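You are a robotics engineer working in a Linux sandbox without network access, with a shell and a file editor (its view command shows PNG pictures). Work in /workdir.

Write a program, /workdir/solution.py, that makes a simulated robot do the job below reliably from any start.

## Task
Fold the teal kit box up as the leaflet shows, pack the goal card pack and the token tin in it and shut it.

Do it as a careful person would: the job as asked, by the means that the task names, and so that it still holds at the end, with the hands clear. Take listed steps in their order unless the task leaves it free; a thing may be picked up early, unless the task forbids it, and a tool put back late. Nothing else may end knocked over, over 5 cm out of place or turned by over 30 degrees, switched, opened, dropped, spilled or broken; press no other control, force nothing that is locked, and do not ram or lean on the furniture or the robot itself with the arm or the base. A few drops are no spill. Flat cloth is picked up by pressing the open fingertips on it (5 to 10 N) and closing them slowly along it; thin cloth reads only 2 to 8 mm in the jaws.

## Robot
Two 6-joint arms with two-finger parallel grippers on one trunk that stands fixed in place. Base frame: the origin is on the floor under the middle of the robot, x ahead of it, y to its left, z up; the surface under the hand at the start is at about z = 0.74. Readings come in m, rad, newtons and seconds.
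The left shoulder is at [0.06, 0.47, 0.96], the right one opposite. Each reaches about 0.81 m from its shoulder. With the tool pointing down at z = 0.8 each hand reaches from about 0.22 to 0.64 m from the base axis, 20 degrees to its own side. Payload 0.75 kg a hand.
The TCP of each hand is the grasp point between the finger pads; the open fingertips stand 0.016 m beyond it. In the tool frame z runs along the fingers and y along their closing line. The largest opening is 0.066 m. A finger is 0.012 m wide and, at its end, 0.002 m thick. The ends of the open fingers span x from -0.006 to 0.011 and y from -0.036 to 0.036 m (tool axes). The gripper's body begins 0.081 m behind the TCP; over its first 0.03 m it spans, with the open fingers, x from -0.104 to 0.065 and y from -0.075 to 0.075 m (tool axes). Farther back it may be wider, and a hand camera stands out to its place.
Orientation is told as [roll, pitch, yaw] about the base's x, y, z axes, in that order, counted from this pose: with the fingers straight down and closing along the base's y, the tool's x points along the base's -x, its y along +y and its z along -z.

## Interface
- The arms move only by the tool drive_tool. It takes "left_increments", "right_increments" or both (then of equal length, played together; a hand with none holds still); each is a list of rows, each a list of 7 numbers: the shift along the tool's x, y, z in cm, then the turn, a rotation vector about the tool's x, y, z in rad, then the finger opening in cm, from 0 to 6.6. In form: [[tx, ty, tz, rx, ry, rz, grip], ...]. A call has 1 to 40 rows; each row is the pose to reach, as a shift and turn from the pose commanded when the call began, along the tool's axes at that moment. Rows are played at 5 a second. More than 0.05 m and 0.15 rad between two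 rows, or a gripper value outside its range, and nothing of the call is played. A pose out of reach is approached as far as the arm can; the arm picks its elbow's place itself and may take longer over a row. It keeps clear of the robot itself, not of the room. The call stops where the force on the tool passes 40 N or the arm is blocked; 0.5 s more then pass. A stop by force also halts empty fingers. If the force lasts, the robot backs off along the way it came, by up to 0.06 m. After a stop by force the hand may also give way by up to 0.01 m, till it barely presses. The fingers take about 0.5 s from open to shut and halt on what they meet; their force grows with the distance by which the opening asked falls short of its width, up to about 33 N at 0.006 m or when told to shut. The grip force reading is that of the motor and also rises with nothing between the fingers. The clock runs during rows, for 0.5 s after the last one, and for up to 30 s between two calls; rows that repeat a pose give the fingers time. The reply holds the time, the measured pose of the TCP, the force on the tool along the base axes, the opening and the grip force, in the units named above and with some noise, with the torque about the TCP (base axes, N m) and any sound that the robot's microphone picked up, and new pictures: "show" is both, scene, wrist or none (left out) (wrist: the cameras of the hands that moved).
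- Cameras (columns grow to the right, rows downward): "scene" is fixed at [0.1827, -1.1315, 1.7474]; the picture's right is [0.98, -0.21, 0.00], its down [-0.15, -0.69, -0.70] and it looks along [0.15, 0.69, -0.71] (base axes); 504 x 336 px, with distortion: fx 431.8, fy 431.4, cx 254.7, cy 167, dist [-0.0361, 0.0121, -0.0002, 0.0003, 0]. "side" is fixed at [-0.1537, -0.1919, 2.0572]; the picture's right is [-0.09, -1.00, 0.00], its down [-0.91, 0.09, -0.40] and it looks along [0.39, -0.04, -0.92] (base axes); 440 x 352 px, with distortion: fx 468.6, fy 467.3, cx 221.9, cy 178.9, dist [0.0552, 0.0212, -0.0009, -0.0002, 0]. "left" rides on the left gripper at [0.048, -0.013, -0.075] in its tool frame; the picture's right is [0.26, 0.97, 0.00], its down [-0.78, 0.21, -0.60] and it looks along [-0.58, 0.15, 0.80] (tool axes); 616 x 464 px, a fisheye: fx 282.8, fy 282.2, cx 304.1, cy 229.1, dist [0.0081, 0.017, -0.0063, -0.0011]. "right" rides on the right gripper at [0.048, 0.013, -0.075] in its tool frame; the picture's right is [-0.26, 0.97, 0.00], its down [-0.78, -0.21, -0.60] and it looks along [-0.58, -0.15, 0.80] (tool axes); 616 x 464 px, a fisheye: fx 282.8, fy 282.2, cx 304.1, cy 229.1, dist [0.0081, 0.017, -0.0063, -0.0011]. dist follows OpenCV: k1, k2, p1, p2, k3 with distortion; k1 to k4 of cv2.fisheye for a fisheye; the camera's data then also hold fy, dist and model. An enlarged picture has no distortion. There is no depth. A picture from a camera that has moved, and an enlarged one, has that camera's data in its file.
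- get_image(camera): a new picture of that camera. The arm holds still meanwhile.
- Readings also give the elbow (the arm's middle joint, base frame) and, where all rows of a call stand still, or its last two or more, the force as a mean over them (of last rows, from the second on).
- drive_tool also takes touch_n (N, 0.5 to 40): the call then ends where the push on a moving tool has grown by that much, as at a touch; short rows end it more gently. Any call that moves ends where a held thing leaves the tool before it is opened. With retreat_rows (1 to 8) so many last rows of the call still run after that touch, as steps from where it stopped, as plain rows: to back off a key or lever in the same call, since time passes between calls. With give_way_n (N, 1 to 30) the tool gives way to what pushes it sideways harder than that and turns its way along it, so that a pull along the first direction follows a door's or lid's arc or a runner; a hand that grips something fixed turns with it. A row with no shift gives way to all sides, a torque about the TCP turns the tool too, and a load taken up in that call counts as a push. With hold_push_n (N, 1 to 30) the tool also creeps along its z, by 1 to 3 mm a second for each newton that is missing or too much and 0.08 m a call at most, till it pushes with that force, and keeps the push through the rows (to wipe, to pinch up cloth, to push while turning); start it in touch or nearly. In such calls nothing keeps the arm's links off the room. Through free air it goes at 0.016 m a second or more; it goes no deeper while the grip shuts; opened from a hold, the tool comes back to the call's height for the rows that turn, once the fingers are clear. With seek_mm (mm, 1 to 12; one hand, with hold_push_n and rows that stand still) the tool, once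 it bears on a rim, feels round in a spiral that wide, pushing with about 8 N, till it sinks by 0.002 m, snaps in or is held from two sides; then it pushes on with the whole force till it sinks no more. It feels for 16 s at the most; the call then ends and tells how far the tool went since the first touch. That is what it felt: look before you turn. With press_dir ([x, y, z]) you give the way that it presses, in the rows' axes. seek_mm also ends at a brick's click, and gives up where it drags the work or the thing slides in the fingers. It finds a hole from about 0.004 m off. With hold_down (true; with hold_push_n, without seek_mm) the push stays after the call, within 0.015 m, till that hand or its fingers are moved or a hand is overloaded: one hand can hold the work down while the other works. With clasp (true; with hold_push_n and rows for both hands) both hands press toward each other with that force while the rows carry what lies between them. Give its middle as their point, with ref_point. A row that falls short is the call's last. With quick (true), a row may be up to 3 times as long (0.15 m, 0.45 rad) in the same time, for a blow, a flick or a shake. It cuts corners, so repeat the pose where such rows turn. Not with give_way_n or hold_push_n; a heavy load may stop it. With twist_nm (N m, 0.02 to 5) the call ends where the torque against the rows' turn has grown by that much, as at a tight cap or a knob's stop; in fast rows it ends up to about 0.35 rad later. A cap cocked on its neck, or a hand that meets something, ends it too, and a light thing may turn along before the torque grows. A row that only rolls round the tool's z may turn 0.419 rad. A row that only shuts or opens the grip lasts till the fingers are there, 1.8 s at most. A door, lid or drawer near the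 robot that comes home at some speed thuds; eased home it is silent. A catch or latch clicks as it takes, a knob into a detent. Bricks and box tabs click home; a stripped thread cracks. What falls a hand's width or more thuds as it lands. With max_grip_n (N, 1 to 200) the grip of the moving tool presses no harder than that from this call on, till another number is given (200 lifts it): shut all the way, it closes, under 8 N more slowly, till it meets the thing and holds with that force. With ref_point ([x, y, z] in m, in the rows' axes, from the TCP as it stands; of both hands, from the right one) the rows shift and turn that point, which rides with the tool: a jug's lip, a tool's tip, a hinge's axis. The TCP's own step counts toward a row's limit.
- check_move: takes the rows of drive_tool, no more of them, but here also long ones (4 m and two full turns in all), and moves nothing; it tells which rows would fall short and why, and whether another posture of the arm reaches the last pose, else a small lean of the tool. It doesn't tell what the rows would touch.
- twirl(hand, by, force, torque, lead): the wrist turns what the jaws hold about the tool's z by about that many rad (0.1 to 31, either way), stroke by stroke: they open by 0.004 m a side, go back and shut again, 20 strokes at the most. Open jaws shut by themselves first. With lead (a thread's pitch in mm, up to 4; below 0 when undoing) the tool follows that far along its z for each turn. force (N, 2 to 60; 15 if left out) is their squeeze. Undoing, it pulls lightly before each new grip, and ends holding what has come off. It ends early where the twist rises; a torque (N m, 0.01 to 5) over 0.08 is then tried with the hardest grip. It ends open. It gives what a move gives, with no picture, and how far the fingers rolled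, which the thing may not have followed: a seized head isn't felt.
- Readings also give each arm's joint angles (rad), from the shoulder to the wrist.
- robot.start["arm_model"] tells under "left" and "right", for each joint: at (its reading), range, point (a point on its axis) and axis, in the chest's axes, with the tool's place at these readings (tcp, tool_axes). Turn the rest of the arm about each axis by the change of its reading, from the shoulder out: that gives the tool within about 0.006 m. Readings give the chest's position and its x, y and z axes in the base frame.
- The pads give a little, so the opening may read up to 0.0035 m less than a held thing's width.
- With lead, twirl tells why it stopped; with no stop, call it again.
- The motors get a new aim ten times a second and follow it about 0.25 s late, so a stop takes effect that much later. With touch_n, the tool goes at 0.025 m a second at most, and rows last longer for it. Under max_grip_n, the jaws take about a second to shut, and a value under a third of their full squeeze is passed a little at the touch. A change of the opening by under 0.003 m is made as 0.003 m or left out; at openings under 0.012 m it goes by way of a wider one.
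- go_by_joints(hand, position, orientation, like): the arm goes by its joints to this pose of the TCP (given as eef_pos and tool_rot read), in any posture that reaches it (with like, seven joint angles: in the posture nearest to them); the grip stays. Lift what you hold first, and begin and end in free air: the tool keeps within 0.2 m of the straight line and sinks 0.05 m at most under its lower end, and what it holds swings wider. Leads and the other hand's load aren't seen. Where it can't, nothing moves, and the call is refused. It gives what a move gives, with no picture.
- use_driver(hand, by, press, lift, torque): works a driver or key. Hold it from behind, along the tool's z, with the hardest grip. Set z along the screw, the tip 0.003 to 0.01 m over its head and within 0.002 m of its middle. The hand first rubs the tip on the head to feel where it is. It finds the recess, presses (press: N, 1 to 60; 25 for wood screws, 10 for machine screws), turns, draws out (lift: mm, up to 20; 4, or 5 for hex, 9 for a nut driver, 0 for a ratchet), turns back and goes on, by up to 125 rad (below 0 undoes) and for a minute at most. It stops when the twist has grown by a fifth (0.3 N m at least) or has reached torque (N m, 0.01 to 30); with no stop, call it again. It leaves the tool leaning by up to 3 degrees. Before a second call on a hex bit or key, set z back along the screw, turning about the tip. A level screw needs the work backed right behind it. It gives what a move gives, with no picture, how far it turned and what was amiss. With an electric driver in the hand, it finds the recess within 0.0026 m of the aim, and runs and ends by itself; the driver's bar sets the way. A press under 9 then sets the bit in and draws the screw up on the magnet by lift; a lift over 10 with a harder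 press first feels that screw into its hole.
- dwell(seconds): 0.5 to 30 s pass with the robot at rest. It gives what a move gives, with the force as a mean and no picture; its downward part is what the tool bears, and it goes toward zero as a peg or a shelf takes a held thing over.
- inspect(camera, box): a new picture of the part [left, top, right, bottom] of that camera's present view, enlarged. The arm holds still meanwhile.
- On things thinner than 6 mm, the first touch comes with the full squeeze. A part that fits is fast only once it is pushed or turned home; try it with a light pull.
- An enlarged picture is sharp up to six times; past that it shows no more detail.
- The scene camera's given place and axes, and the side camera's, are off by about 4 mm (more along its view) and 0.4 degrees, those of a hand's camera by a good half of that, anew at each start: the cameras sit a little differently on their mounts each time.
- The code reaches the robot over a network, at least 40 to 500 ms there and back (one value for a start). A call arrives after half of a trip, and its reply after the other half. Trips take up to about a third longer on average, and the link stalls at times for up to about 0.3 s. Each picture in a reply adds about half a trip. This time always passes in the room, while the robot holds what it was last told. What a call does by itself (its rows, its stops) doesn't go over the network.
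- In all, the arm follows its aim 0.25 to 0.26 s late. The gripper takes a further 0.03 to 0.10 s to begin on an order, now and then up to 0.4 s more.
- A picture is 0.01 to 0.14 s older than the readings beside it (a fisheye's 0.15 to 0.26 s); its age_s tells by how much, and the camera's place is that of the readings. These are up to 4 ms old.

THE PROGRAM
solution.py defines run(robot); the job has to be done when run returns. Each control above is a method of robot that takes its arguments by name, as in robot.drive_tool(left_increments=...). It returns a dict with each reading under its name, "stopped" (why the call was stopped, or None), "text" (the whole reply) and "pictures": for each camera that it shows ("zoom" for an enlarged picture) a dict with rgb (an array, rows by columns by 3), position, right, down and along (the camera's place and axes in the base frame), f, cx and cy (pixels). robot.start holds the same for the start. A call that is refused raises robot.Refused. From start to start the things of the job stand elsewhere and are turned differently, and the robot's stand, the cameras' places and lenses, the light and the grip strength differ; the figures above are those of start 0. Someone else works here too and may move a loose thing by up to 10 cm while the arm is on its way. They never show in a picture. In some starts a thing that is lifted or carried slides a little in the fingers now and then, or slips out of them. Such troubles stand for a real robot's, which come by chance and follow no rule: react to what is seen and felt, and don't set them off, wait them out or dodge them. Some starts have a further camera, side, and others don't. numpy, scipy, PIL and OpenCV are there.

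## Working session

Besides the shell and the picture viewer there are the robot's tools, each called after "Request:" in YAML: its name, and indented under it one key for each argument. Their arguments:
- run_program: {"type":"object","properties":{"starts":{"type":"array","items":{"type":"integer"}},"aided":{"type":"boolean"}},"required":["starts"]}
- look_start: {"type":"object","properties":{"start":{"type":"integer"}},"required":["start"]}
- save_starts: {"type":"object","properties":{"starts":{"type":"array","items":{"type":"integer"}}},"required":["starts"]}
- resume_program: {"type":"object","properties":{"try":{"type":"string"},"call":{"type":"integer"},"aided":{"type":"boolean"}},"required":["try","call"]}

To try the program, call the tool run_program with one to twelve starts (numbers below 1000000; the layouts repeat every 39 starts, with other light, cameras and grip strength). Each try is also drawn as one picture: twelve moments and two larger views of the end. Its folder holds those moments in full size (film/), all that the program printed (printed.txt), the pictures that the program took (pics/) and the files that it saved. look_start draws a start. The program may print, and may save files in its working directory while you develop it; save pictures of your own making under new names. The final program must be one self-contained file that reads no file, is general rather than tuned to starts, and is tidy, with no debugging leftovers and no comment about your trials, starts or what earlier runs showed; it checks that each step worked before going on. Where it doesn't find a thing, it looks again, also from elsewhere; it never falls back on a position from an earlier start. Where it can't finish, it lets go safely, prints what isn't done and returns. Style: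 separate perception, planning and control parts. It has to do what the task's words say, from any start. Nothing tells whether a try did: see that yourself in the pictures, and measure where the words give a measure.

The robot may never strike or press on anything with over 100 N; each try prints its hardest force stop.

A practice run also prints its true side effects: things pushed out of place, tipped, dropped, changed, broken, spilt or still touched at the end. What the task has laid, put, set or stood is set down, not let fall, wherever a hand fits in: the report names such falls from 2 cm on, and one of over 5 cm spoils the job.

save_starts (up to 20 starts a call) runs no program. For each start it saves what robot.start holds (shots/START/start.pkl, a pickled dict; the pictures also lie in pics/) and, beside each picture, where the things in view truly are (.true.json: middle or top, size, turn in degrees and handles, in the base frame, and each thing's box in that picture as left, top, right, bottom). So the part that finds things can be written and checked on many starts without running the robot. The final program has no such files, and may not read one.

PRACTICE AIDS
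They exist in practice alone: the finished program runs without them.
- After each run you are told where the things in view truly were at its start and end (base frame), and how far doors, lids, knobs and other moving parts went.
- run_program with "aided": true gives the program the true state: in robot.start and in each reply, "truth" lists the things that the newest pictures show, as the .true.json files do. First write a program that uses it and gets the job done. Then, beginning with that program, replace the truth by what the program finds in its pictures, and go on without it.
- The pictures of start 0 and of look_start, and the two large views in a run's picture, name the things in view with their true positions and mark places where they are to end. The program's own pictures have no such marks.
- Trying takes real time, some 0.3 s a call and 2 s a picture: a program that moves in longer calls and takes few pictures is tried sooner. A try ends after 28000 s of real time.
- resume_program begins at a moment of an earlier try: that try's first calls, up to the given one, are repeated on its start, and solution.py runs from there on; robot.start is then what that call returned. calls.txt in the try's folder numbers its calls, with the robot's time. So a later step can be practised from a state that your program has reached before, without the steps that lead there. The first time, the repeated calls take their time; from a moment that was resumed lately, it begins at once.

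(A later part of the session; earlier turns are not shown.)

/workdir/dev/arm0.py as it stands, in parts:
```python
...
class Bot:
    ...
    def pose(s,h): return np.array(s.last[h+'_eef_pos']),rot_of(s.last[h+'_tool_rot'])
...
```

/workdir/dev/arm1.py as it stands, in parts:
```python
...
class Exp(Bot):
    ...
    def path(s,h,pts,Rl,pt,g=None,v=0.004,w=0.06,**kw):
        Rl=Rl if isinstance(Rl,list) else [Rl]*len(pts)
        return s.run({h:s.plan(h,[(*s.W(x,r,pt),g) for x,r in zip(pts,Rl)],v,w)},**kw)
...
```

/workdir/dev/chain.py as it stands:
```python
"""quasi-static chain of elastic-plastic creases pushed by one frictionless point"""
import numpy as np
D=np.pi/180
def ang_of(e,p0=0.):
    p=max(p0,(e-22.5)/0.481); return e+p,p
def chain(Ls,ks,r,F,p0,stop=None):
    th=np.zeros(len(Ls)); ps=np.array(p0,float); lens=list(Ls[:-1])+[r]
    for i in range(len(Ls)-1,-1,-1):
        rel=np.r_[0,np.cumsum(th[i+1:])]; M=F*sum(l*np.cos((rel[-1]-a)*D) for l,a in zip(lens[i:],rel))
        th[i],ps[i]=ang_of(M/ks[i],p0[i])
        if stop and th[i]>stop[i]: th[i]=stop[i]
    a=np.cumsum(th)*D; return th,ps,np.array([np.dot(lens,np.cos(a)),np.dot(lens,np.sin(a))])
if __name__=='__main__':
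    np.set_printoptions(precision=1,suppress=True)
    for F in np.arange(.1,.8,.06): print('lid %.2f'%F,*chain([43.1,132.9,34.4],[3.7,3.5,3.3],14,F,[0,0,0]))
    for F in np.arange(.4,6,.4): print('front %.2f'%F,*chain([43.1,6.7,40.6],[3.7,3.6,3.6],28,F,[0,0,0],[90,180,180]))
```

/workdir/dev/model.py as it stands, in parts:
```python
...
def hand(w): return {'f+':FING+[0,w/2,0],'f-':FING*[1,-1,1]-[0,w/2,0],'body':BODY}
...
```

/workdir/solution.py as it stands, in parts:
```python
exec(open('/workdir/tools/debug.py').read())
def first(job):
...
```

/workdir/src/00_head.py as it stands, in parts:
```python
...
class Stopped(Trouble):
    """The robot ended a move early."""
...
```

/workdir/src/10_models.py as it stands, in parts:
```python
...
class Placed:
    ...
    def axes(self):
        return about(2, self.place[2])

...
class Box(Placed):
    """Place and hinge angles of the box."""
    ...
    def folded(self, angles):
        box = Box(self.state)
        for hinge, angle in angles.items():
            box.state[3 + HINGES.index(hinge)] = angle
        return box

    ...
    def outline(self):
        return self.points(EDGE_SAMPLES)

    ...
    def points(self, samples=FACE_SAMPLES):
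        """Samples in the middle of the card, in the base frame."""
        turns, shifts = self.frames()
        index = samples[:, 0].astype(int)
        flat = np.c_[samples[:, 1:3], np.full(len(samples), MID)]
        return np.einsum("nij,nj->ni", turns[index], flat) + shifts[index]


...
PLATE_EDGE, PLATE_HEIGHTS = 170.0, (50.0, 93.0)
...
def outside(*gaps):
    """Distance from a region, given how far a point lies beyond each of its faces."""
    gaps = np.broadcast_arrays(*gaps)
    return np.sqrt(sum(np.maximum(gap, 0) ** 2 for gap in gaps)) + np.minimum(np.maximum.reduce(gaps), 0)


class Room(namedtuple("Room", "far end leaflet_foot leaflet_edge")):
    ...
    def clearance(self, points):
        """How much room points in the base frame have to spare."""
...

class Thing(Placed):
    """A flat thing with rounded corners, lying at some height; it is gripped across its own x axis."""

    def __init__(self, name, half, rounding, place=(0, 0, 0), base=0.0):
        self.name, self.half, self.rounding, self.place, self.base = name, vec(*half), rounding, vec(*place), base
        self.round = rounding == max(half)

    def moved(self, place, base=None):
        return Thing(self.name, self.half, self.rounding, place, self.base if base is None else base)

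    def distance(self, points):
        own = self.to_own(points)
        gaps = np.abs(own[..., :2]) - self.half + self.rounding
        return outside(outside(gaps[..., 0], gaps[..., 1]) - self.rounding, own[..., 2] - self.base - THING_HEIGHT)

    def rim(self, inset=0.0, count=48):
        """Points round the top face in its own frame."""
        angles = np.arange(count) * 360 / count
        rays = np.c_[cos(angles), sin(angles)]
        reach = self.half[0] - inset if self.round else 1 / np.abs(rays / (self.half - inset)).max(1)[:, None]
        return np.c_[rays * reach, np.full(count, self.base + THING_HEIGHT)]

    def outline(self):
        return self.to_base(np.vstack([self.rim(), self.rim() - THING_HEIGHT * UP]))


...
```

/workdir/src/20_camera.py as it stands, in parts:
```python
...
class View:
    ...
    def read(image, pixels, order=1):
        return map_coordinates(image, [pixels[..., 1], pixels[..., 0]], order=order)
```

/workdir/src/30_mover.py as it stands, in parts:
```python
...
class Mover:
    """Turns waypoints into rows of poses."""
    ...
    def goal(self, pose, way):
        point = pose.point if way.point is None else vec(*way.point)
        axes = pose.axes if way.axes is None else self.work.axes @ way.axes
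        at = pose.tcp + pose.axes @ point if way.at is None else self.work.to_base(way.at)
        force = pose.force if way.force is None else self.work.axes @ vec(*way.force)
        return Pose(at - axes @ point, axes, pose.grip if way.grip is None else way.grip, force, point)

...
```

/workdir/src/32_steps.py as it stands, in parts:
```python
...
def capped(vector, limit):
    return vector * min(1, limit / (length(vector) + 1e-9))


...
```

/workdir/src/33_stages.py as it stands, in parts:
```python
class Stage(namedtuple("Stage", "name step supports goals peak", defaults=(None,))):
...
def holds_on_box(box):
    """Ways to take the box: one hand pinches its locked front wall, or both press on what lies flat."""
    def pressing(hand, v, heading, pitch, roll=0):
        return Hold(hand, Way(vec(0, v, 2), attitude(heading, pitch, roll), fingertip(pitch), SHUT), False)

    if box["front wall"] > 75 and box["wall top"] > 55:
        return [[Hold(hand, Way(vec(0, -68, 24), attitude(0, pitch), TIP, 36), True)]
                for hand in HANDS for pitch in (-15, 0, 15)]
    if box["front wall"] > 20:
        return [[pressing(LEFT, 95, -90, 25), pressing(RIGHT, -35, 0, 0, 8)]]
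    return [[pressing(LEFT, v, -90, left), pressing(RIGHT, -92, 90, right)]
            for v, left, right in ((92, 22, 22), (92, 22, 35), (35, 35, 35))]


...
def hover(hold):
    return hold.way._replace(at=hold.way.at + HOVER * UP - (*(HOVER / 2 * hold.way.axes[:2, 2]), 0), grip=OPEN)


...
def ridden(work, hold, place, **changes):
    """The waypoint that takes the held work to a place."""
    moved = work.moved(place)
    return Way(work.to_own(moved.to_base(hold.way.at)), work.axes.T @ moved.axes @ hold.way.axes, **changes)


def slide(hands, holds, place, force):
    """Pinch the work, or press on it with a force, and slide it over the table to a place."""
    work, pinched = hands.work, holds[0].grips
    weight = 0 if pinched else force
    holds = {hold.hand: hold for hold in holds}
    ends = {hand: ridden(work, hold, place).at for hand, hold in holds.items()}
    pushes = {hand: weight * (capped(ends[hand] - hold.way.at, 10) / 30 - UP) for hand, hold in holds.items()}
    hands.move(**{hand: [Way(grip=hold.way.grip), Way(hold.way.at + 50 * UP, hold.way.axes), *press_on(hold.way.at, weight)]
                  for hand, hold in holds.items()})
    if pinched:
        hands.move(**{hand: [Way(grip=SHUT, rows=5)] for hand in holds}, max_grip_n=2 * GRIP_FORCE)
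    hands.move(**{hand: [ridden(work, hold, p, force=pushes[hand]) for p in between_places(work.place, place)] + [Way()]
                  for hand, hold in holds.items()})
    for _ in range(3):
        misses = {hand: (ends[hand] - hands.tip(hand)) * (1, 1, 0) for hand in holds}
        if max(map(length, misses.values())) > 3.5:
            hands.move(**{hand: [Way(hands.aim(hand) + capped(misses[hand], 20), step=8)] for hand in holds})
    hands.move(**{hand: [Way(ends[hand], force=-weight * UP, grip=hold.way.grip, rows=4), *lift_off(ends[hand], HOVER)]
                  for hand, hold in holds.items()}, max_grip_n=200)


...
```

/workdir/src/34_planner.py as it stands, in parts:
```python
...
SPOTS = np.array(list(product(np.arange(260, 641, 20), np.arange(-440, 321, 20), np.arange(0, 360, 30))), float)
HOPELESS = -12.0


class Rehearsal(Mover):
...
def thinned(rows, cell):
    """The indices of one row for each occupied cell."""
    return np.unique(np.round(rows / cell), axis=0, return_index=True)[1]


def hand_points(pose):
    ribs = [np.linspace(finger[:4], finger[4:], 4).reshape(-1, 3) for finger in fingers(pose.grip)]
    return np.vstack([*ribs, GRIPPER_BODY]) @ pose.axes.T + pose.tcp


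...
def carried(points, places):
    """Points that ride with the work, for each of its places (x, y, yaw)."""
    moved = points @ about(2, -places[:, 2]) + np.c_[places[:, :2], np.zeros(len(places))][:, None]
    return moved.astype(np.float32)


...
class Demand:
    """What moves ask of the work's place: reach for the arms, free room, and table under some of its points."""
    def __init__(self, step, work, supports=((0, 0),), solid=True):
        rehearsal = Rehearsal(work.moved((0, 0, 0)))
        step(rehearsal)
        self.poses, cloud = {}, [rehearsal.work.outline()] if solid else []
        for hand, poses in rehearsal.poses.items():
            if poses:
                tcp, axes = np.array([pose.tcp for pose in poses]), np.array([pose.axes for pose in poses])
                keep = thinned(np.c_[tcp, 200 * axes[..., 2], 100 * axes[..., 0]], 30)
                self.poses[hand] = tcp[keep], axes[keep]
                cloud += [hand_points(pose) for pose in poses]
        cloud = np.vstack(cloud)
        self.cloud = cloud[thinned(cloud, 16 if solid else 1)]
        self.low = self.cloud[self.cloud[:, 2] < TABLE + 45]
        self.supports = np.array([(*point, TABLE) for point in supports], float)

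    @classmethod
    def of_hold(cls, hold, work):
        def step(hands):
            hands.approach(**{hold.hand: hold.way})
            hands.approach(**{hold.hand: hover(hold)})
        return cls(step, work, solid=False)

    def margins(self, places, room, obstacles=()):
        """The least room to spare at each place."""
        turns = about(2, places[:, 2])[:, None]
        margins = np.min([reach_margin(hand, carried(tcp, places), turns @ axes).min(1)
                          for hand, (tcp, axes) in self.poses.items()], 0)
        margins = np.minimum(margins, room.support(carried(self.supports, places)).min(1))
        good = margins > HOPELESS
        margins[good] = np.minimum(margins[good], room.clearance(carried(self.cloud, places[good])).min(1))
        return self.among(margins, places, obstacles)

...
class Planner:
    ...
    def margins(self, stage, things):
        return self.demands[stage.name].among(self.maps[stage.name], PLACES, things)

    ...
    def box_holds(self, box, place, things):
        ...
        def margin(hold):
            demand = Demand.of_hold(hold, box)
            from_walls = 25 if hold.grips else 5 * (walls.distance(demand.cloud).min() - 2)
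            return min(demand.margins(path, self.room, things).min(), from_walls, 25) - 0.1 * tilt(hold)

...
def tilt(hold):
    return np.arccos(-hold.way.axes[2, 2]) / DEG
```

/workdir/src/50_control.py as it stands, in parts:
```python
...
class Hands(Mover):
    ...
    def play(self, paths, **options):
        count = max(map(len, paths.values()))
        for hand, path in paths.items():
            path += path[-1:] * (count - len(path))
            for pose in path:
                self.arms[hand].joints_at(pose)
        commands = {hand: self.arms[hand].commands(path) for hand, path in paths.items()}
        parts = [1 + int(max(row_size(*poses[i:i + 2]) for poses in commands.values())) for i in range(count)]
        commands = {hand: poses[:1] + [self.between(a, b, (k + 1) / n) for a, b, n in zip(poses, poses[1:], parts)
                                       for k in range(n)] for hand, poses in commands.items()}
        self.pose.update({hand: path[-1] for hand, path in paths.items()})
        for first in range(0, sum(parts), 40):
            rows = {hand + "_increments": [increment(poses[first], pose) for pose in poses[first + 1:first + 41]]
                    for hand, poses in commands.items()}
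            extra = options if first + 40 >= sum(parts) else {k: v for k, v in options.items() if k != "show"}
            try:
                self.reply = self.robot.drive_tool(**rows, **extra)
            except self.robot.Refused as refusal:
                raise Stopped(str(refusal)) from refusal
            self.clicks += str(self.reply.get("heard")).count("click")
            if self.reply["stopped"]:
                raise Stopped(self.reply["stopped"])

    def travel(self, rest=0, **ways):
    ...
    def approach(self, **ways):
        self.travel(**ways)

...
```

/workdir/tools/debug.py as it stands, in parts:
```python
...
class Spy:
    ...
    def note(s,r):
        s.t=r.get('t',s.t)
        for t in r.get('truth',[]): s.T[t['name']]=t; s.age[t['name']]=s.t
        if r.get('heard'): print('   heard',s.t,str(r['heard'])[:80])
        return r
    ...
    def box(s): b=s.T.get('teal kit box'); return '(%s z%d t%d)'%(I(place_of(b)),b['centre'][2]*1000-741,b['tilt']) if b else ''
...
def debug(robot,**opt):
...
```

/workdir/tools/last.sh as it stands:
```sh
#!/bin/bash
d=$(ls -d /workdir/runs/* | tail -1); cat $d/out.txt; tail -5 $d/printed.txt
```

```bash
cd /workdir && python3 - <<'EOF'
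import re
def sub(f,a,b,n=1):
    s=open(f).read(); assert s.count(a)>=1,(f,a); open(f,'w').write(s.replace(a,b) if n==0 else s.replace(a,b,n))
open('tools/sub.py','w').write('''def sub(f,a,b,n=1):
    f='/workdir/'+f; s=open(f).read(); assert s.count(a)>=1,(f,a); open(f,'w').write(s.replace(a,b) if n==0 else s.replace(a,b,n))
''')
sub('src/10_models.py','''class Thing(Placed):''','''def body_clearance(points):
    """How much room commanded points have from the part of its body that the robot keeps its hands off."""
    return outside(points[..., 0] - PLATE_EDGE, points[..., 2] - TABLE - PLATE_HEIGHTS[1]) - 15


class Thing(Placed):''')
sub('src/34_planner.py','''HOPELESS = -12.0
''','''HOPELESS = -12.0
LEAD = vec(5, 5, 0.8)       # mm by which a command leads the hand for each newton that it exerts
''')
sub('src/34_planner.py','''        self.poses, cloud = {}, [rehearsal.work.outline()] if solid else []
''','''        self.poses, cloud, commanded = {}, [rehearsal.work.outline()] if solid else [], []
''')
sub('src/34_planner.py','''                cloud += [hand_points(pose) for pose in poses]
        cloud = np.vstack(cloud)
        self.cloud = cloud[thinned(cloud, 16 if solid else 1)]
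''','''                cloud += [hand_points(pose) for pose in poses]
                commanded += [hand_points(pose) + LEAD * pose.force for pose in poses]
        self.cloud, commanded = (points[thinned(points, 16 if solid else 1)] for points in map(np.vstack, (cloud, commanded)))
        self.commanded = commanded[commanded[:, 2] < TABLE + 130]
''')
sub('src/34_planner.py','''        good = margins > HOPELESS
        margins[good] = np.minimum(margins[good], room.clearance(carried(self.cloud, places[good])).min(1))
''','''        for clearance, points in ((body_clearance, self.commanded), (room.clearance, self.cloud)):
            good = margins > HOPELESS
            margins[good] = np.minimum(margins[good], clearance(carried(points, places[good])).min(1))
''')
sub('src/34_planner.py','''    def of_hold(cls, hold, work):
        def step(hands):
            hands.approach(**{hold.hand: hold.way})
            hands.approach(**{hold.hand: hover(hold)})
''','''    def of_hold(cls, hold, work, force=FREE):
        def step(hands):
            hands.approach(**{hold.hand: hover(hold)})
            hands.approach(**{hold.hand: hold.way._replace(force=force)})
''')
sub('src/34_planner.py','''            demand = Demand.of_hold(hold, box)
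''','''            demand = Demand.of_hold(hold, box, dragging(box, hold, place, PRESS))
''')
sub('src/33_stages.py','''def slide(hands, holds, place, force):
    """Pinch the work, or press on it with a force, and slide it over the table to a place."""
    work, pinched = hands.work, holds[0].grips
    weight = 0 if pinched else force
    holds = {hold.hand: hold for hold in holds}
    ends = {hand: ridden(work, hold, place).at for hand, hold in holds.items()}
    pushes = {hand: weight * (capped(ends[hand] - hold.way.at, 10) / 30 - UP) for hand, hold in holds.items()}
''','''def dragging(work, hold, place, weight):
    """The force with which a hand that presses on the work takes it toward a place."""
    return (not hold.grips) * weight * (capped(ridden(work, hold, place).at - hold.way.at, 10) / 30 - UP)


def slide(hands, holds, place, force):
    """Pinch the work, or press on it with a force, and slide it over the table to a place."""
    work, pinched = hands.work, holds[0].grips
    weight = 0 if pinched else force
    holds = {hold.hand: hold for hold in holds}
    ends = {hand: ridden(work, hold, place).at for hand, hold in holds.items()}
    pushes = {hand: dragging(work, hold, place, weight) for hand, hold in holds.items()}
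''')
sub('src/33_stages.py','''    if box["front wall"] > 20:
        return [[pressing(LEFT, 95, -90, 25), pressing(RIGHT, -35, 0, 0, 8)]]
    return [[pressing(LEFT, v, -90, left), pressing(RIGHT, -92, 90, right)]
            for v, left, right in ((92, 22, 22), (92, 22, 35), (35, 35, 35))]
''','''    lefts = [pressing(LEFT, 92, -90, 22), pressing(LEFT, 92, 0, 0, -15), pressing(LEFT, 35, -90, 35), pressing(LEFT, 35, 0, 0, -25)]
    rights = [pressing(RIGHT, -92, 90, 22), pressing(RIGHT, -92, 90, 35), pressing(RIGHT, -92, 0, 0, 25),
              pressing(RIGHT, -92, 0, -15, 25)]
    if box["front wall"] > 20:
        return [[left, pressing(RIGHT, -35, 0, 0, 20)] for left in lefts[:2]]
    return [list(pair) for pair in product(lefts, rights)]
''')
sub('src/50_control.py','''            if self.reply["stopped"]:
                raise Stopped(self.reply["stopped"])
''','''            if self.reply["stopped"] or "out of reach" in self.reply["text"]:
                raise Stopped(self.reply["stopped"] or "the robot could not follow a move")
''')
sub('tools/debug.py','''        if r.get('heard')''','''        for l in r.get('text','').split('\\n'):
            if 'out of reach' in l: print('   !',s.t,l[:170])
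        if r.get('heard')''')
EOF
cat > /tmp/h.py <<'EOF'
__name__='x'; exec(open('/workdir/tools/lib.py').read())
sys.path.insert(0,'/workdir/dev'); import model
def dense(p): return np.vstack(list(model.hand(p.grip).values()))[::2]@p.axes.T+p.tcp
M=Mover()
for b in (Box(),Box().folded({'front wall':40})):
  for hs in holds_on_box(b):
    P=[M.goal(M.pose[h.hand],h.way) for h in hs]; print([(h.way.at[1],round(tilt(h))) for h in hs],round(cKDTree(dense(P[0])).query(dense(P[1]))[0].min()))
EOF
python3 /tmp/h.py; cat tools/maps.py tools/par.sh; time bash tools/par.sh tools/maps.py
```

```text
[(np.float64(92.0), 22), (np.float64(-92.0), 22)] 49
[(np.float64(92.0), 22), (np.float64(-92.0), 35)] 84
[(np.float64(92.0), 22), (np.float64(-92.0), 25)] 93
[(np.float64(92.0), 22), (np.float64(-92.0), 29)] 93
[(np.float64(92.0), 15), (np.float64(-92.0), 22)] 76
[(np.float64(92.0), 15), (np.float64(-92.0), 35)] 113
[(np.float64(92.0), 15), (np.float64(-92.0), 25)] 105
[(np.float64(92.0), 15), (np.float64(-92.0), 29)] 104
[(np.float64(35.0), 35), (np.float64(-92.0), 22)] 30
[(np.float64(35.0), 35), (np.float64(-92.0), 35)] 62
[(np.float64(35.0), 35), (np.float64(-92.0), 25)] 78
[(np.float64(35.0), 35), (np.float64(-92.0), 29)] 79
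[(np.float64(35.0), 25), (np.float64(-92.0), 22)] 42
[(np.float64(35.0), 25), (np.float64(-92.0), 35)] 78
[(np.float64(35.0), 25), (np.float64(-92.0), 25)] 67
[(np.float64(35.0), 25), (np.float64(-92.0), 29)] 66
[(np.float64(92.0), 22), (np.float64(-35.0), 20)] 32
[(np.float64(92.0), 15), (np.float64(-35.0), 20)] 38
"""best margin of each stage in each layout (no things)"""
exec(open('/workdir/tools/lib.py').read())
for n in map(int,sys.argv[1:]):
    P=Planner(room0(n)); th=things0(n)
    print(n,LAY[n],' '.join('%d/%d'%(P.maps[s.name].max(),P.margins(s,th).max()) for s in STAGES))
export OMP_NUM_THREADS=1 OPENBLAS_NUM_THREADS=1; (python $1 0 1 2 3 4 5 6 7 8 9 > /tmp/a.txt 2>&1 & python $1 10 11 12 13 14 15 16 17 18 19 > /tmp/b.txt 2>&1; wait); cat /tmp/a.txt /tmp/b.txt
0 (640, 225) 41/20 28/28 48/6 20/20 36/13 42/41 33/9 27/27 18/17 37/24 46/46 56/52 66/52 31/31 66/49
1 (650, 245) 35/19 28/23 50/14 21/21 31/13 50/34 33/14 29/26 18/11 36/36 46/46 51/50 65/50 31/31 65/54
2 (645, 225) 41/28 28/28 48/14 21/21 36/16 47/47 33/17 28/28 20/20 38/28 46/46 56/55 68/57 31/31 66/54
3 (670, 280) 28/12 31/28 50/4 29/21 26/15 45/33 37/-4 31/29 20/11 37/17 39/38 42/37 64/40 31/31 62/51
4 (600, 280) 28/-11 24/4 34/0 8/3 21/4 23/16 27/-11 16/15 3/-1 22/15 25/18 40/23 56/35 31/28 54/40
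5 (590, 285) 23/-11 19/4 34/-4 3/3 16/4 20/12 27/-7 15/14 0/-6 15/9 24/12 38/13 55/27 31/20 54/26
6 (705, 210) 45/45 35/35 48/36 35/35 36/31 53/45 38/27 43/43 38/38 52/51 47/47 61/61 76/67 31/31 75/64
7 (700, 180) 51/33 35/30 39/34 35/32 36/15 46/41 38/17 43/43 36/30 56/51 52/46 69/68 76/59 31/31 76/57
8 (595, 290) 22/-8 24/6 34/-8 3/3 16/6 23/16 27/-12 15/15 0/-7 17/10 24/18 35/23 55/32 31/28 54/28
9 (595, 345) 5/-12 23/0 27/-7 3/3 11/2 18/3 20/-3 10/5 -2/-2 8/4 12/6 20/20 54/19 31/31 47/40
10 (600, 280) 28/7 24/24 34/-7 8/8 21/7 23/23 27/-10 16/16 3/3 22/11 25/22 40/34 56/40 31/31 54/51
11 (690, 220) 45/36 31/31 48/34 35/35 36/22 54/47 38/20 40/40 33/33 50/43 48/48 60/60 75/62 31/31 71/61
12 (730, 270) 29/29 41/35 58/48 35/35 34/25 54/43 38/27 42/42 40/35 52/52 32/32 60/60 75/73 31/31 74/74
13 (650, 210) 45/24 28/28 44/18 21/21 36/11 49/38 33/8 29/29 21/17 42/36 49/46 62/53 71/54 31/31 66/56
14 (645, 340) 8/8 27/27 39/12 13/13 24/10 27/16 22/13 20/20 11/11 23/22 22/22 22/22 57/45 31/31 54/53
15 (650, 275) 29/8 29/25 49/1 21/15 27/13 45/27 33/-2 28/24 17/13 34/28 38/25 42/37 61/44 31/31 62/45
16 (595, 335) 8/-5 25/8 30/-10 3/3 11/2 23/14 20/1 14/11 -1/-6 8/3 15/15 20/17 54/27 31/26 51/40
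17 (700, 220) 45/42 35/34 48/25 35/29 36/23 54/54 38/30 43/43 35/35 51/50 47/44 59/59 75/70 31/31 73/71
18 (700, 140) 53/36 33/33 29/21 35/29 36/22 38/38 30/21 44/44 28/28 63/49 57/45 70/64 73/62 31/31 68/62
19 (645, 335) 8/8 28/28 37/6 13/13 24/13 28/28 23/3 20/20 11/9 23/20 24/24 27/27 57/43 31/31 54/47
real	0m38.036s
user	1m0.385s
sys	0m13.764s
```

```bash
cd /workdir && cat > solution.py <<'EOF'
exec(open('/workdir/tools/debug.py').read())
def run(robot): debug(robot, truth_angles=True, verbose=(1,8), stop=9, resume='049_start0')
EOF
```

```text
(no output)
```

Request:
resume_program:
  try: "049_start0"
  call: 26
  aided: true

```text
start 0: the program ran to its end; ended at 815 s after 341 calls; force stops 3, the hardest at 44 N; side effects: none; picture: runs/058_start0/film.png
truly, at the start (base frame, m): teal kit box middle [0.326, -0.105, 0.741], turned -3.0 degrees; goal card pack middle [0.554, -0.119, 0.749], turned -78.0 degrees; teal kit box inside top [0.326, -0.103, 0.743], turned -3.0 degrees; token tin middle [0.527, 0.025, 0.749], turned -111.0 degrees; teal kit box inner wall middle [0.319, -0.247, 0.741], turned to 0.0 degrees (shut 90.0, open 0.0); teal kit box wall top middle [0.32, -0.223, 0.741], turned to -0.0 degrees (shut 90.0, open 0.0); teal kit box front wall middle [0.321, -0.198, 0.741], turned to -0.0 degrees (shut 90.0, open 0.0); teal kit box right front ear middle [0.426, -0.206, 0.741], turned to -0.0 degrees (shut 90.0, open 0.0); teal kit box lid middle [0.336, 0.076, 0.741], turned to 0.0 degrees (shut 90.0, open 0.0); teal kit box back wall middle [0.331, -0.012, 0.741], turned to -0.0 degrees (shut 90.0, open 0.0); teal kit box left front ear middle [0.216, -0.194, 0.741], turned to -0.0 degrees (shut 90.0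, open 0.0); teal kit box right lid wing middle [0.432, 0.074, 0.741], turned to 0.0 degrees (shut 90.0, open 0.0); box leaflet middle [0.529, -0.475, 0.873], turned -90.0 degrees; teal kit box right back ear middle [0.436, -0.018, 0.741], turned to 0.0 degrees (shut 90.0, open 0.0); teal kit box lid flap middle [0.34, 0.159, 0.741], turned to 0.0 degrees (shut 90.0, open 0.0); teal kit box left lid wing middle [0.241, 0.084, 0.741], turned to 0.0 degrees (shut 90.0, open 0.0)
truly, at the end (base frame, m): teal kit box middle [0.372, 0.063, 0.742], turned -5.0 degrees; goal card pack middle [0.554, -0.119, 0.749], turned -78.0 degrees; teal kit box inside top [0.372, 0.065, 0.743], turned -5.0 degrees; token tin middle [0.527, 0.025, 0.749], turned -111.0 degrees; teal kit box inner wall middle [0.364, -0.024, 0.802], turned to 54.9 degrees (shut 90.0, open 0.0); teal kit box wall top middle [0.364, -0.034, 0.78], turned to 9.7 degrees (shut 90.0, open 0.0); teal kit box right back ear middle [0.443, 0.127, 0.768], turned to 87.1 degrees (shut 90.0, open 0.0); teal kit box right front ear middle [0.428, -0.014, 0.768], turned to 81.8 degrees (shut 90.0, open 0.0); teal kit box left back ear middle [0.313, 0.137, 0.768], turned to 89.1 degrees (shut 90.0, open 0.0); teal kit box front wall middle [0.365, -0.02, 0.759], turned to 55.8 degrees (shut 90.0, open 0.0); teal kit box right side middle [0.461, 0.056, 0.763], turned to 77.0 degrees (shut 90.0, open 0.0); teal kit box back wall middle [0.38, 0.156, 0.742], turned to -0.0 degrees (shut 90.0, open 0.0); teal kit box left side middle [0.283, 0.071, 0.763], turned to 77.2 degrees (shut 90.0, open 0.0); teal kit box left front ear middle [0.303, -0.003, 0.768], turned to 81.7 degrees (shut 90.0, open 0.0); teal kit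 box lid middle [0.387, 0.239, 0.767], turned to 22.9 degrees (shut 90.0, open 0.0); teal kit box right lid wing middle [0.483, 0.233, 0.768], turned to 0.1 degrees (shut 90.0, open 0.0)
truly, parts that move: teal kit box inner wall turns from 90 (shut) to 0 (open) degrees: 0 at the start, 0 to 78 on the way, 54.9 at the end; teal kit box wall top turns from 90 (shut) to 0 (open) degrees: -0 at the start, -0.2 to 23.4 on the way, 9.7 at the end; teal kit box front wall turns from 90 (shut) to 0 (open) degrees: -0 at the start, -2.3 to 96.9 on the way, 55.8 at the end; teal kit box right front ear turns from 90 (shut) to 0 (open) degrees: -0 at the start, -19.3 to 154.9 on the way, 81.8 at the end; teal kit box lid turns from 90 (shut) to 0 (open) degrees: 0 at the start, 0 to 29.2 on the way, 22.9 at the end; teal kit box back wall turns from 90 (shut) to 0 (open) degrees: -0 at the start, -1.9 to 2.5 on the way, -0 at the end; teal kit box left front ear turns from 90 (shut) to 0 (open) degrees: -0 at the start, -14.6 to 154.8 on the way, 81.7 at the end; teal kit box right lid wing turns from 90 (shut) to 0 (open) degrees: 0 at the start, 0 to 0.1 on the way, 0.1 at the end
```

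```bash
cd /workdir && tools/last.sh | grep -v "^    " | head -60
```

```text
1 raise the far side
  slide to (320 38 -24)
  119 see (342 32 -9) moved (22 -6 15) true(346 33 -9 z1 t0) n837
  slide to (320 38 -24)
  142 see (337 32 -12) moved (17 -6 12) true(340 33 -12 z1 t0) n858
  slide to (320 38 -24)
  164 see (333 33 -15) moved (13 -5 9) true(337 34 -15 z1 t0) n873
  slide to (320 38 -24)
  188 see (331 33 -17) moved (11 -5 7) true(334 34 -17 z1 t0) n857
  act m9 more 0
  232 see (331 35 -17) moved (1 2 0) true(335 36 -16 z1 t0) Fs=81/81 n837
2 raise the near side
  slide to (376 52 18)
  253 see (376 45 11) moved (0 -7 -7) true(379 46 11 z1 t0) n804
  slide to (376 52 18)
Trying again: stopped in row 1 (left hand): the force on the tool passed its limit at 44 N (the readings are from after the stop); the commanded pose is now the measured one
  283 see (376 55 17) moved (0 10 6) true(379 56 17 z1 t0) n783
  act m3 more 0
  326 see (379 61 18) moved (3 6 1) true(383 62 18 z1 t0) Ns=80/79 Nbe=0/-7 n737
3 turn in the far back ear
  act m8 more 0
  361 see (379 60 18) moved (0 -1 0) true(382 62 18 z1 t0) Fbe=88/87 n759
4 turn in the near back ear
  slide to (376 108 -42)
  385 see (404 92 -17) moved (28 -16 25) true(407 93 -16 z1 t0) Ns=82/66 n699
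  slide to (376 108 -42)
  411 see (405 96 -25) moved (29 -12 17) true(408 98 -24 z1 t0) n832
  slide to (376 108 -42)
  435 see (395 97 -29) moved (19 -11 13) true(399 99 -29 z1 t0) n832
  slide to (376 108 -42)
  459 see (391 99 -32) moved (15 -9 10) true(395 100 -32 z1 t0) n843
  slide to (376 108 -42)
  483 see (388 100 -34) moved (12 -8 8) true(392 102 -34 z1 t0) n830
  slide to (376 108 -42)
  508 see (386 103 -36) moved (10 -5 6) true(390 104 -36 z1 t0) n807
  slide to (376 108 -42)
  533 see (384 103 -37) moved (8 -5 5) true(388 105 -37 z1 t0) n807
  act m5 more 0
  565 see (384 103 -37) moved (0 -1 0) true(388 105 -37 z1 t0) Nbe=89/89 n745
5 turn in the far front ear
  act m16 more 0
  600 see (385 103 -37) moved (0 0 0) true(388 105 -37 z1 t0) Ffe=82/81 n756
6 turn in the near front ear
  slide to (376 66 18)
  624 see (388 70 -1) moved (12 4 -19) true(391 72 -1 z1 t0) n811
  slide to (376 66 18)
  647 see (393 67 10) moved (17 1 -8) true(397 69 10 z1 t0) n845
  act m0 more 0
  680 see (394 66 10) moved (0 -1 0) true(397 68 10 z1 t0) Nfe=82/81 n794
7 crease the inner wall
  slide to (376 10 -12)
Trying again: stopped in row 2 (right hand): the force on the tool passed its limit at 41 N (the readings are from after the stop); the commanded pose is now the measured one
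  710 see (386 12 -7) moved (-8 -54 -17) true(390 14 -7 z1 t0) n847
  act m11 more 0
  742 see (388 15 -6) moved (2 3 0) true(392 16 -6 z1 t0) iw=55/54 n805
8 lock the front wall
  slide to (376 38 -6)
Trying again: stopped in row 1 (left hand): the force on the tool passed its limit at 44 N (the readings are from after the stop); the commanded pose is now the measured one
  771 see (379 38 -7) moved (-9 22 -1) true(383 39 -7 z1 t0) n772
  act m17 more 0
```

```bash
cd /workdir && tools/last.sh | sed -n '/^8 lock/,$p' | tail -22 | cut -c1-220
```

```text
    775.6 l(0 140 110)e(-1 -1 -1)f(0 0 0)w0 r(42 -175 90)e(-1 1 -1)f(0 0 0)w65 fw=0 wt=0 iw=54 Ffe=81 Nfe=81 (383 39 -7 z1 t0)
    779.3 l(0 154 7)e(-2 1 -3)f(0 0 -2)w0 fw=0 wt=0 iw=54 Ffe=81 Nfe=81 (384 44 -6 z32 t15)
    782.1 r(42 -98 18)e(-1 0 0)f(0 0 0)w65 fw=0 wt=0 iw=54 Ffe=81 Nfe=? (384 45 -6 z32 t16)
    784.8 l(0 140 75)e(1 0 1)f(0 0 0)w0 fw=0 wt=0 iw=54 Ffe=82 Nfe=81 (384 41 -6 z15 t7)
    789.0 l(0 30 2)e(1 -3 3)f(0 0 -15)w0 fw=20 wt=1 iw=54 Ffe=82 Nfe=81 (386 37 -6 z4 t2)
    790.1 r(42 -94 21)e(2 -2 -3)f(0 2 2)w66 l(0 30 2)e(1 -3 1)f(0 -1 -15)w0 fw=35 wt=1 iw=54 Ffe=82 Nfe=81 (386 38 -6 z1 t1)
    791.4 r(42 -88 26)e(2 1 -1)f(-1 3 3)w66 l(0 30 2)e(1 -3 1)f(0 -1 -15)w0 fw=56 wt=1 iw=54 Ffe=82 Nfe=81 (386 38 -6 z1 t0)
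    792.6 r(42 -81 30)e(0 1 1)f(-1 3 3)w66 l(0 30 2)e(1 -3 1)f(1 -1 -15)w0 fw=72 wt=1 iw=54 Ffe=83 Nfe=82 (386 38 -6 z0 t0)
    793.7 r(42 -75 31)e(-4 5 4)f(-1 3 2)w66 l(0 30 2)e(1 -3 1)f(1 -2 -15)w0 fw=91 wt=1 iw=52 Ffe=94 Nfe=96 (386 38 -6 z0 t0)
    795.0 r(42 -73 30)e(-4 4 0)f(0 4 -2)w61 l(0 30 2)e(1 -3 1)f(0 -2 -15)w0 fw=91 wt=0 iw=52 Ffe=93 Nfe=95 (386 38 -6 z0 t0)
    796.3 r(42 -73 28)e(-4 3 0)f(0 3 -1)w46 l(0 30 2)e(1 -3 1)f(0 -2 -15)w0 fw=90 wt=1 iw=55 Ffe=93 Nfe=94 (386 38 -6 z0 t0)
    797.4 r(42 -73 24)e(-3 4 4)f(0 2 -1)w43 l(0 30 2)e(1 -3 1)f(0 -2 -15)w0 fw=93 wt=3 iw=66 Ffe=100 Nfe=102 (386 38 -6 z0 t0)
    798.6 r(42 -73 20)e(1 7 13)f(0 1 -2)w35 l(0 30 2)e(1 -2 0)f(0 -2 -15)w0 fw=96 wt=11 iw=63 Ffe=109 Nfe=108 (387 39 -6 z0 t0)
    800.4 r(42 -73 20)e(1 11 21)f(0 3 -5)w28 l(0 30 2)e(2 -2 0)f(0 -2 -15)w0 fw=95 wt=7 iw=73 Ffe=109 Nfe=109 (387 39 -6 z0 t0)
    801.7 r(42 -73 20)e(2 14 27)f(0 4 -5)w24 l(0 30 2)e(2 -1 0)f(0 -2 -15)w0 fw=96 wt=7 iw=75 Ffe=111 Nfe=111 (387 39 -5 z0 t0)
    803.2 r(42 -73 20)e(3 16 29)f(0 4 -5)w14 l(0 30 2)e(2 -1 0)f(0 -2 -15)w0 fw=96 wt=14 iw=70 Ffe=114 Nfe=114 (387 40 -5 z0 t0)
    804.9 r(42 -73 20)e(3 14 29)f(0 4 -5)w0 fw=97 wt=21 iw=62 Ffe=125 Nfe=121 (388 40 -5 z0 t0)
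   ! 806.1 left hand out of reach, approached as far as the arm can: row 3 (row 3: the arm would meet the other arm; short by 0.005 m and 0.017 rad)
    806.1 l(-62 -67 77)e(64 91 -71)f(0 0 0)w0 fw=97 wt=23 iw=60 Ffe=126 Nfe=122 (388 40 -5 z0 t0)
Trying again: the robot could not follow a move
EXC Refused('it found no way there; nothing moved') [('work', 175), ('g', 48), ('fold', 146), ('attempt', 77), ('back_off', 112), ('reset', 85), ('f', 17), ('call', 68), ('_answer', 54)]
t 815 wall 734 cpu 32 calls 341
```

```bash
cd /workdir && grep -n "^def " dev/steps.py | tr '\n' ' '; echo; sed -n '/^def front/,/^def [a-z]*wing/p' dev/steps.py | cut -c1-260 | head -90
```

```text
3:def rel(b,c,yaw): 6:def drag(b,c,yaw,F=8,pl=(0,35),pr=(0,-110)): 16:def el(th): return th if th<22.5 else 22.5+0.325*(th-22.5) 17:def precrease(b,top=72): 26:def rock(b,u=0): 30:def swing(b,h,P,e0,e1,r,rho,k,angles,S,back,zmin=0): 43:def side(b,s,top=158,r=32): 53:def lean(head,by,az): return rv(np.array([-np.sin(az*D),np.cos(az*D),0])*by*D)@att(head) 55:def ear(b,s,f,top=145,r=30,z=30,sa=84): 69:def ears(b): 75:def follow(b,h,steps,S,lim=6): 82:def fchain(th0,th1,th2,r): 86:def front1(b): 97:def front2(b,r=29,r2=30): 112:def front3(b): 122:def front4(b): 132:def front5(b,u=-68): 147:def carry(b,c,yaw): 155:def liddown(b,u): 158:def lidup(b,u): 161:def wing(b,s,top,r=26,V=218,hold=0): 171:def flap(b,top,r=26,hold=0): 181:def lchain(a,c,s,off=2.5): 185:def backup(b,s=95): 192:def shut(b,s=95): 201:def reear(b,s,top=168,r=34,z=28): 210:def backup(b,s=116): 217:def shut(b,s=105): 226:def tophold(b): 228:def bwall(a,r,off=1.35): 230:def backup(b,s=100,r=36): 242:def shut(b,r=32): 250:def backup(b,s=100,r=33): 260:def shut1(b,s=45): 266:def tuck(b,s=45): 282:def span(c,F,gap=0,v=3): 286:def shut2(b,s=58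): 292:def both(b,ways,res,lim=4,gain=.7): 296:def tuck(b): 
def front1(b):
    S=lambda t: b.st(t,(L,Rt),*FN); b.setbox(); P=(3,-33,16); A=att(0,0,57); down,up=rock(b)
    b.move(left=down,right=[W((0,-170,110),att(0,0,20),P,66,w=0.13),W((0,-205,70),A,w=0.13)]); S('rocked'); b.angles.update(rock=13,lid=18)
    b.go(Rt,W((0,-200,38),v=12),W((0,-141,28),v=10)); b.pic('right'); S('in'); b.angles.update(rock=0,lid=23)
    b.go(L,*up,W((0,170,130))); S('rest')
    b.go(Rt,*[W((0,-141,28),A,(3,-w/2,16),w) for w in(55,44,33,22,12)],W((0,-141,28),A,(3,-1,16),0,n=4)); S('pinch %.1f'%(b.last['right_width']*1000))
    def way(a,c,d,f=1): return W(fchain(a,c,d,19.6)[0],att(0,0,90-a-c-d),(3,0,16),F=(0,0,-f*MY/43),v=4,w=0.1)
    for k in((8,28,16),(3,50,20),(2,75,22),(2,95,22)): b.go(Rt,way(*k)); S(str(k))
    b.pic('right'); S('top')
    b.go(Rt,way(2,75,12,.5),way(2,52,4,0),W(g=30,n=3)); S('open')
    b.go(Rt,W(b.aim(Rt)+[0,-25,40],v=10)); b.pic('right'); S('free')
def front2(b,r=29,r2=30):
    S=lambda t: b.st(t,(L,Rt),*FN); b.setbox(); P=(3,-33,16); A=att(0,0,57); down,up=rock(b)
    b.move(left=down,right=[W((0,-175,110),A,P,66,w=0.13),W((0,-175,70))]); S('rocked'); b.angles.update(rock=13,lid=18)
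    b.go(Rt,W((0,-98,18),v=10)); b.pic('right'); S('in'); b.angles.update(rock=0,lid=23)
    b.go(L,*up,W(FH+[0,0,80],FA,(3,0,16),0,w=0.13),W(FH+[0,0,28],v=12),W(FH,v=4),W(F=(0,0,-PRESS))); S('held')
    hinge=np.array([0,-71.6,1.35])
    def wall(t): e=np.array([0,-np.cos(t*D),np.sin(t*D)]); n=np.array([0,np.sin(t*D),np.cos(t*D)]); return hinge+r2*e-2*n,n
    follow(b,Rt,[('up %d'%t,W(wall(t)[0],F=wall(t)[1]*3.4*el(t)/r2,v=4)) for t in(45,60,75,88)],S,3); b.pic('right')
    def way(th1,th2,z2):
        c,n=fchain(90,th1,th2,r); c=c-1.35*n; f2=np.array([0,-73,z2]); d=c-f2; tau=np.arctan2(d[2],d[1])/D
        F=min(MY,3.6*max(0,th2-54))/r*n; arm=c-hinge; F=F+[0,max(0,MY+20-(F[1]*arm[2]-F[2]*arm[1]))/z2,0]
        return W((c+f2)/2,att(0,0,tau),(3,0,16),np.linalg.norm(d),F=F,v=4,w=0.1)
    w=way(0,50,30); w.g=58; w.at=w.at+w.R[:,1]*(58-44)/2
    steps=[('over',w)]+[(str(k),way(*k)) for k in((0,60,30),(3,75,30))]
    follow(b,Rt,steps,S,3); b.pic('right')
def front3(b):
    S=lambda t: b.st(t+' w%.1f f%.1f'%(b.last['right_width']*1000,b.last['right_finger_force']),(L,Rt),*FN,'left side')
    b.angles.update({'front wall':90,'wall top':90,'inner wall':90})
    for v,z,tau,F in((-59,40,32,6),(-59,34,22,8),(-60,28,14,10),(-62,22,8,10),(-65,17,4,10),(-68,13,0,10)):
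        b.move(right=[W((0,v,z),att(0,0,tau),g=0,F=(0,1,-F),v=2,w=0.05)],left=[W(F=(0,0,-PRESS))],max_grip_n=4); S(str(z))
    b.pic('right'); b.mark('f3')
    for n in(10,20): b.go(Rt,W(g=0,n=6),max_grip_n=n); S('squeeze %d'%n)
    b.pic('right')
    b.move(right=[W(F=(0,0,0)),W(g=30,n=4)],left=[W(F=(0,0,-PRESS))],max_grip_n=200); S('open'); b.pic('right')
    b.move(right=[W(b.aim(Rt)+[0,0,80],v=12)],left=[W(F=(0,0,0)),W(FH+[0,0,80],v=12)]); b.pic('right'); S('done')
def front4(b):
    S=lambda t: b.st(t+' w%.1f f%.1f'%(b.last['right_width']*1000,b.last['right_finger_force']),(L,Rt),*FN,'left side')
    for n in(20,25,33,33):
        r=b.go(Rt,W(g=0,n=6),max_grip_n=n); S('squeeze %d'%n)
        b.go(Rt,W(g=r['right_width']*1000+6,n=3)); S('ease')
    b.pic('right')
    b.go(Rt,W(g=0,n=6),max_grip_n=33); S('squeeze'); b.mark('f5')
    b.go(Rt,W(F=(0,0,-22))); S('down')
    b.move(right=[W(F=(0,0,0)),W(g=30,n=4)],left=[W(F=(0,0,-PRESS))],max_grip_n=200); S('open'); b.pic('right')
    b.move(right=[W(b.aim(Rt)+[0,0,80],v=12)],left=[W(F=(0,0,0)),W(FH+[0,0,80],v=12)]); b.pic('right'); S('done')
def front5(b,u=-68):
    S=lambda t: b.st(t+' w%.1f f%.1f'%(b.last['right_width']*1000,b.last['right_finger_force']),(L,Rt),*FN,'left side')
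    b.angles.update({'front wall':90,'wall top':90,'inner wall':90})
    A=lean(-90,25,180); P=(3,0,16); b.go(L,W(F=(0,0,0)),W(FH+[0,10,60],v=12),W((0,100,90)),W((u,100,95),A,P,0,w=0.12)); b.go(Rt,W(g=12,n=3)); b.go(Rt,W((-9,-68,6),lean(0,20,0),F=(0,0,0),n=3)); b.go(Rt,W(g=0,n=5),max_grip_n=25); S('leant')
    b.move(left=[W((u,-68,75)),W((u,-68,54),v=8)]); b.pic('left'); S('above')
    b.go(L,W((u,-68,47),v=2),W(F=(0,0,-6))); S('6')
    b.go(Rt,W(g=0,n=5),max_grip_n=12); S('grip 12')
    b.go(L,W((u,-68,45),F=(0,0,-12))); S('12')
    b.go(Rt,W(g=12,n=4)); S('ease')
    b.go(Rt,W(g=0,n=5),max_grip_n=20); S('grip 20')
    b.go(L,W(F=(0,0,-20))); S('20'); b.pic('left')
    b.go(Rt,W(g=30,n=4),max_grip_n=200); S('open')
    b.go(L,W(F=(0,0,0)),W((u,-68,85),v=10),W((u,40,100))); S('off')
    b.go(Rt,W((-9,-68,90),v=12)); b.pic('right'); S('done')
TRAY={'left side':88,'right side':88,'front wall':90,'wall top':90,'inner wall':90,**{a+' front ear':90 for a in('left','right')},**{a+' back ear':74 for a in('left','right')}}
def carry(b,c,yaw):
    b.setbox(); P=np.array([0,-68,22.]); b.angles.update(rock=0,lid=24)
    b.go(Rt,W(P+[0,0,70],att(0),(3,0,16),40,w=0.13),W(P,v=12),W(g=0,n=5),max_grip_n=20); b.st('pinch %.1f'%(b.last['right_width']*1000),(Rt,))
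    t,Q=rel(b,c,yaw)
    b.go(Rt,W(t+Q@P,Q@att(0),v=10,w=0.05),W(),W(g=40,n=4),W(t+Q@P+[0,0,70],v=12),max_grip_n=200)
    if DRY: b.T['teal kit box'].update(centre=[*c,.741],yaw=yaw); b.r.start['truth'][0].update(b.T['teal kit box'])
    b.pic('right'); b.setbox(); print('box now',b.c*1000,b.T['teal kit box']['yaw'])
LH=np.array([0,172,2.]); LA=att(0,0,20); LN=('lid','back wall','left lid wing','right lid wing','lid flap')
def liddown(b,u):
    arc=lambda t:(u,114.7+52*np.cos(t*D),2+52*np.sin(t*D))
    return [W(arc(40),v=12),*[W(arc(t),v=5) for t in(28,14,0)],W(F=(0,0,-PRESS))]
def lidup(b,u):
    arc=lambda t:(u,114.7+52*np.cos(t*D),2+52*np.sin(t*D))
    return [W(F=(0,0,0)),*[W(arc(t),v=5) for t in(14,28,45)],W((u,150,95),v=12)]
def wing(b,s,top,r=26,V=218,hold=0):
```

```bash
cd /workdir && grep -l "click" runs/0[0-4]*/out.txt runs/0[0-4]*/printed.txt 2>/dev/null | tr '\n' ' '
```

```text
(no output)
```

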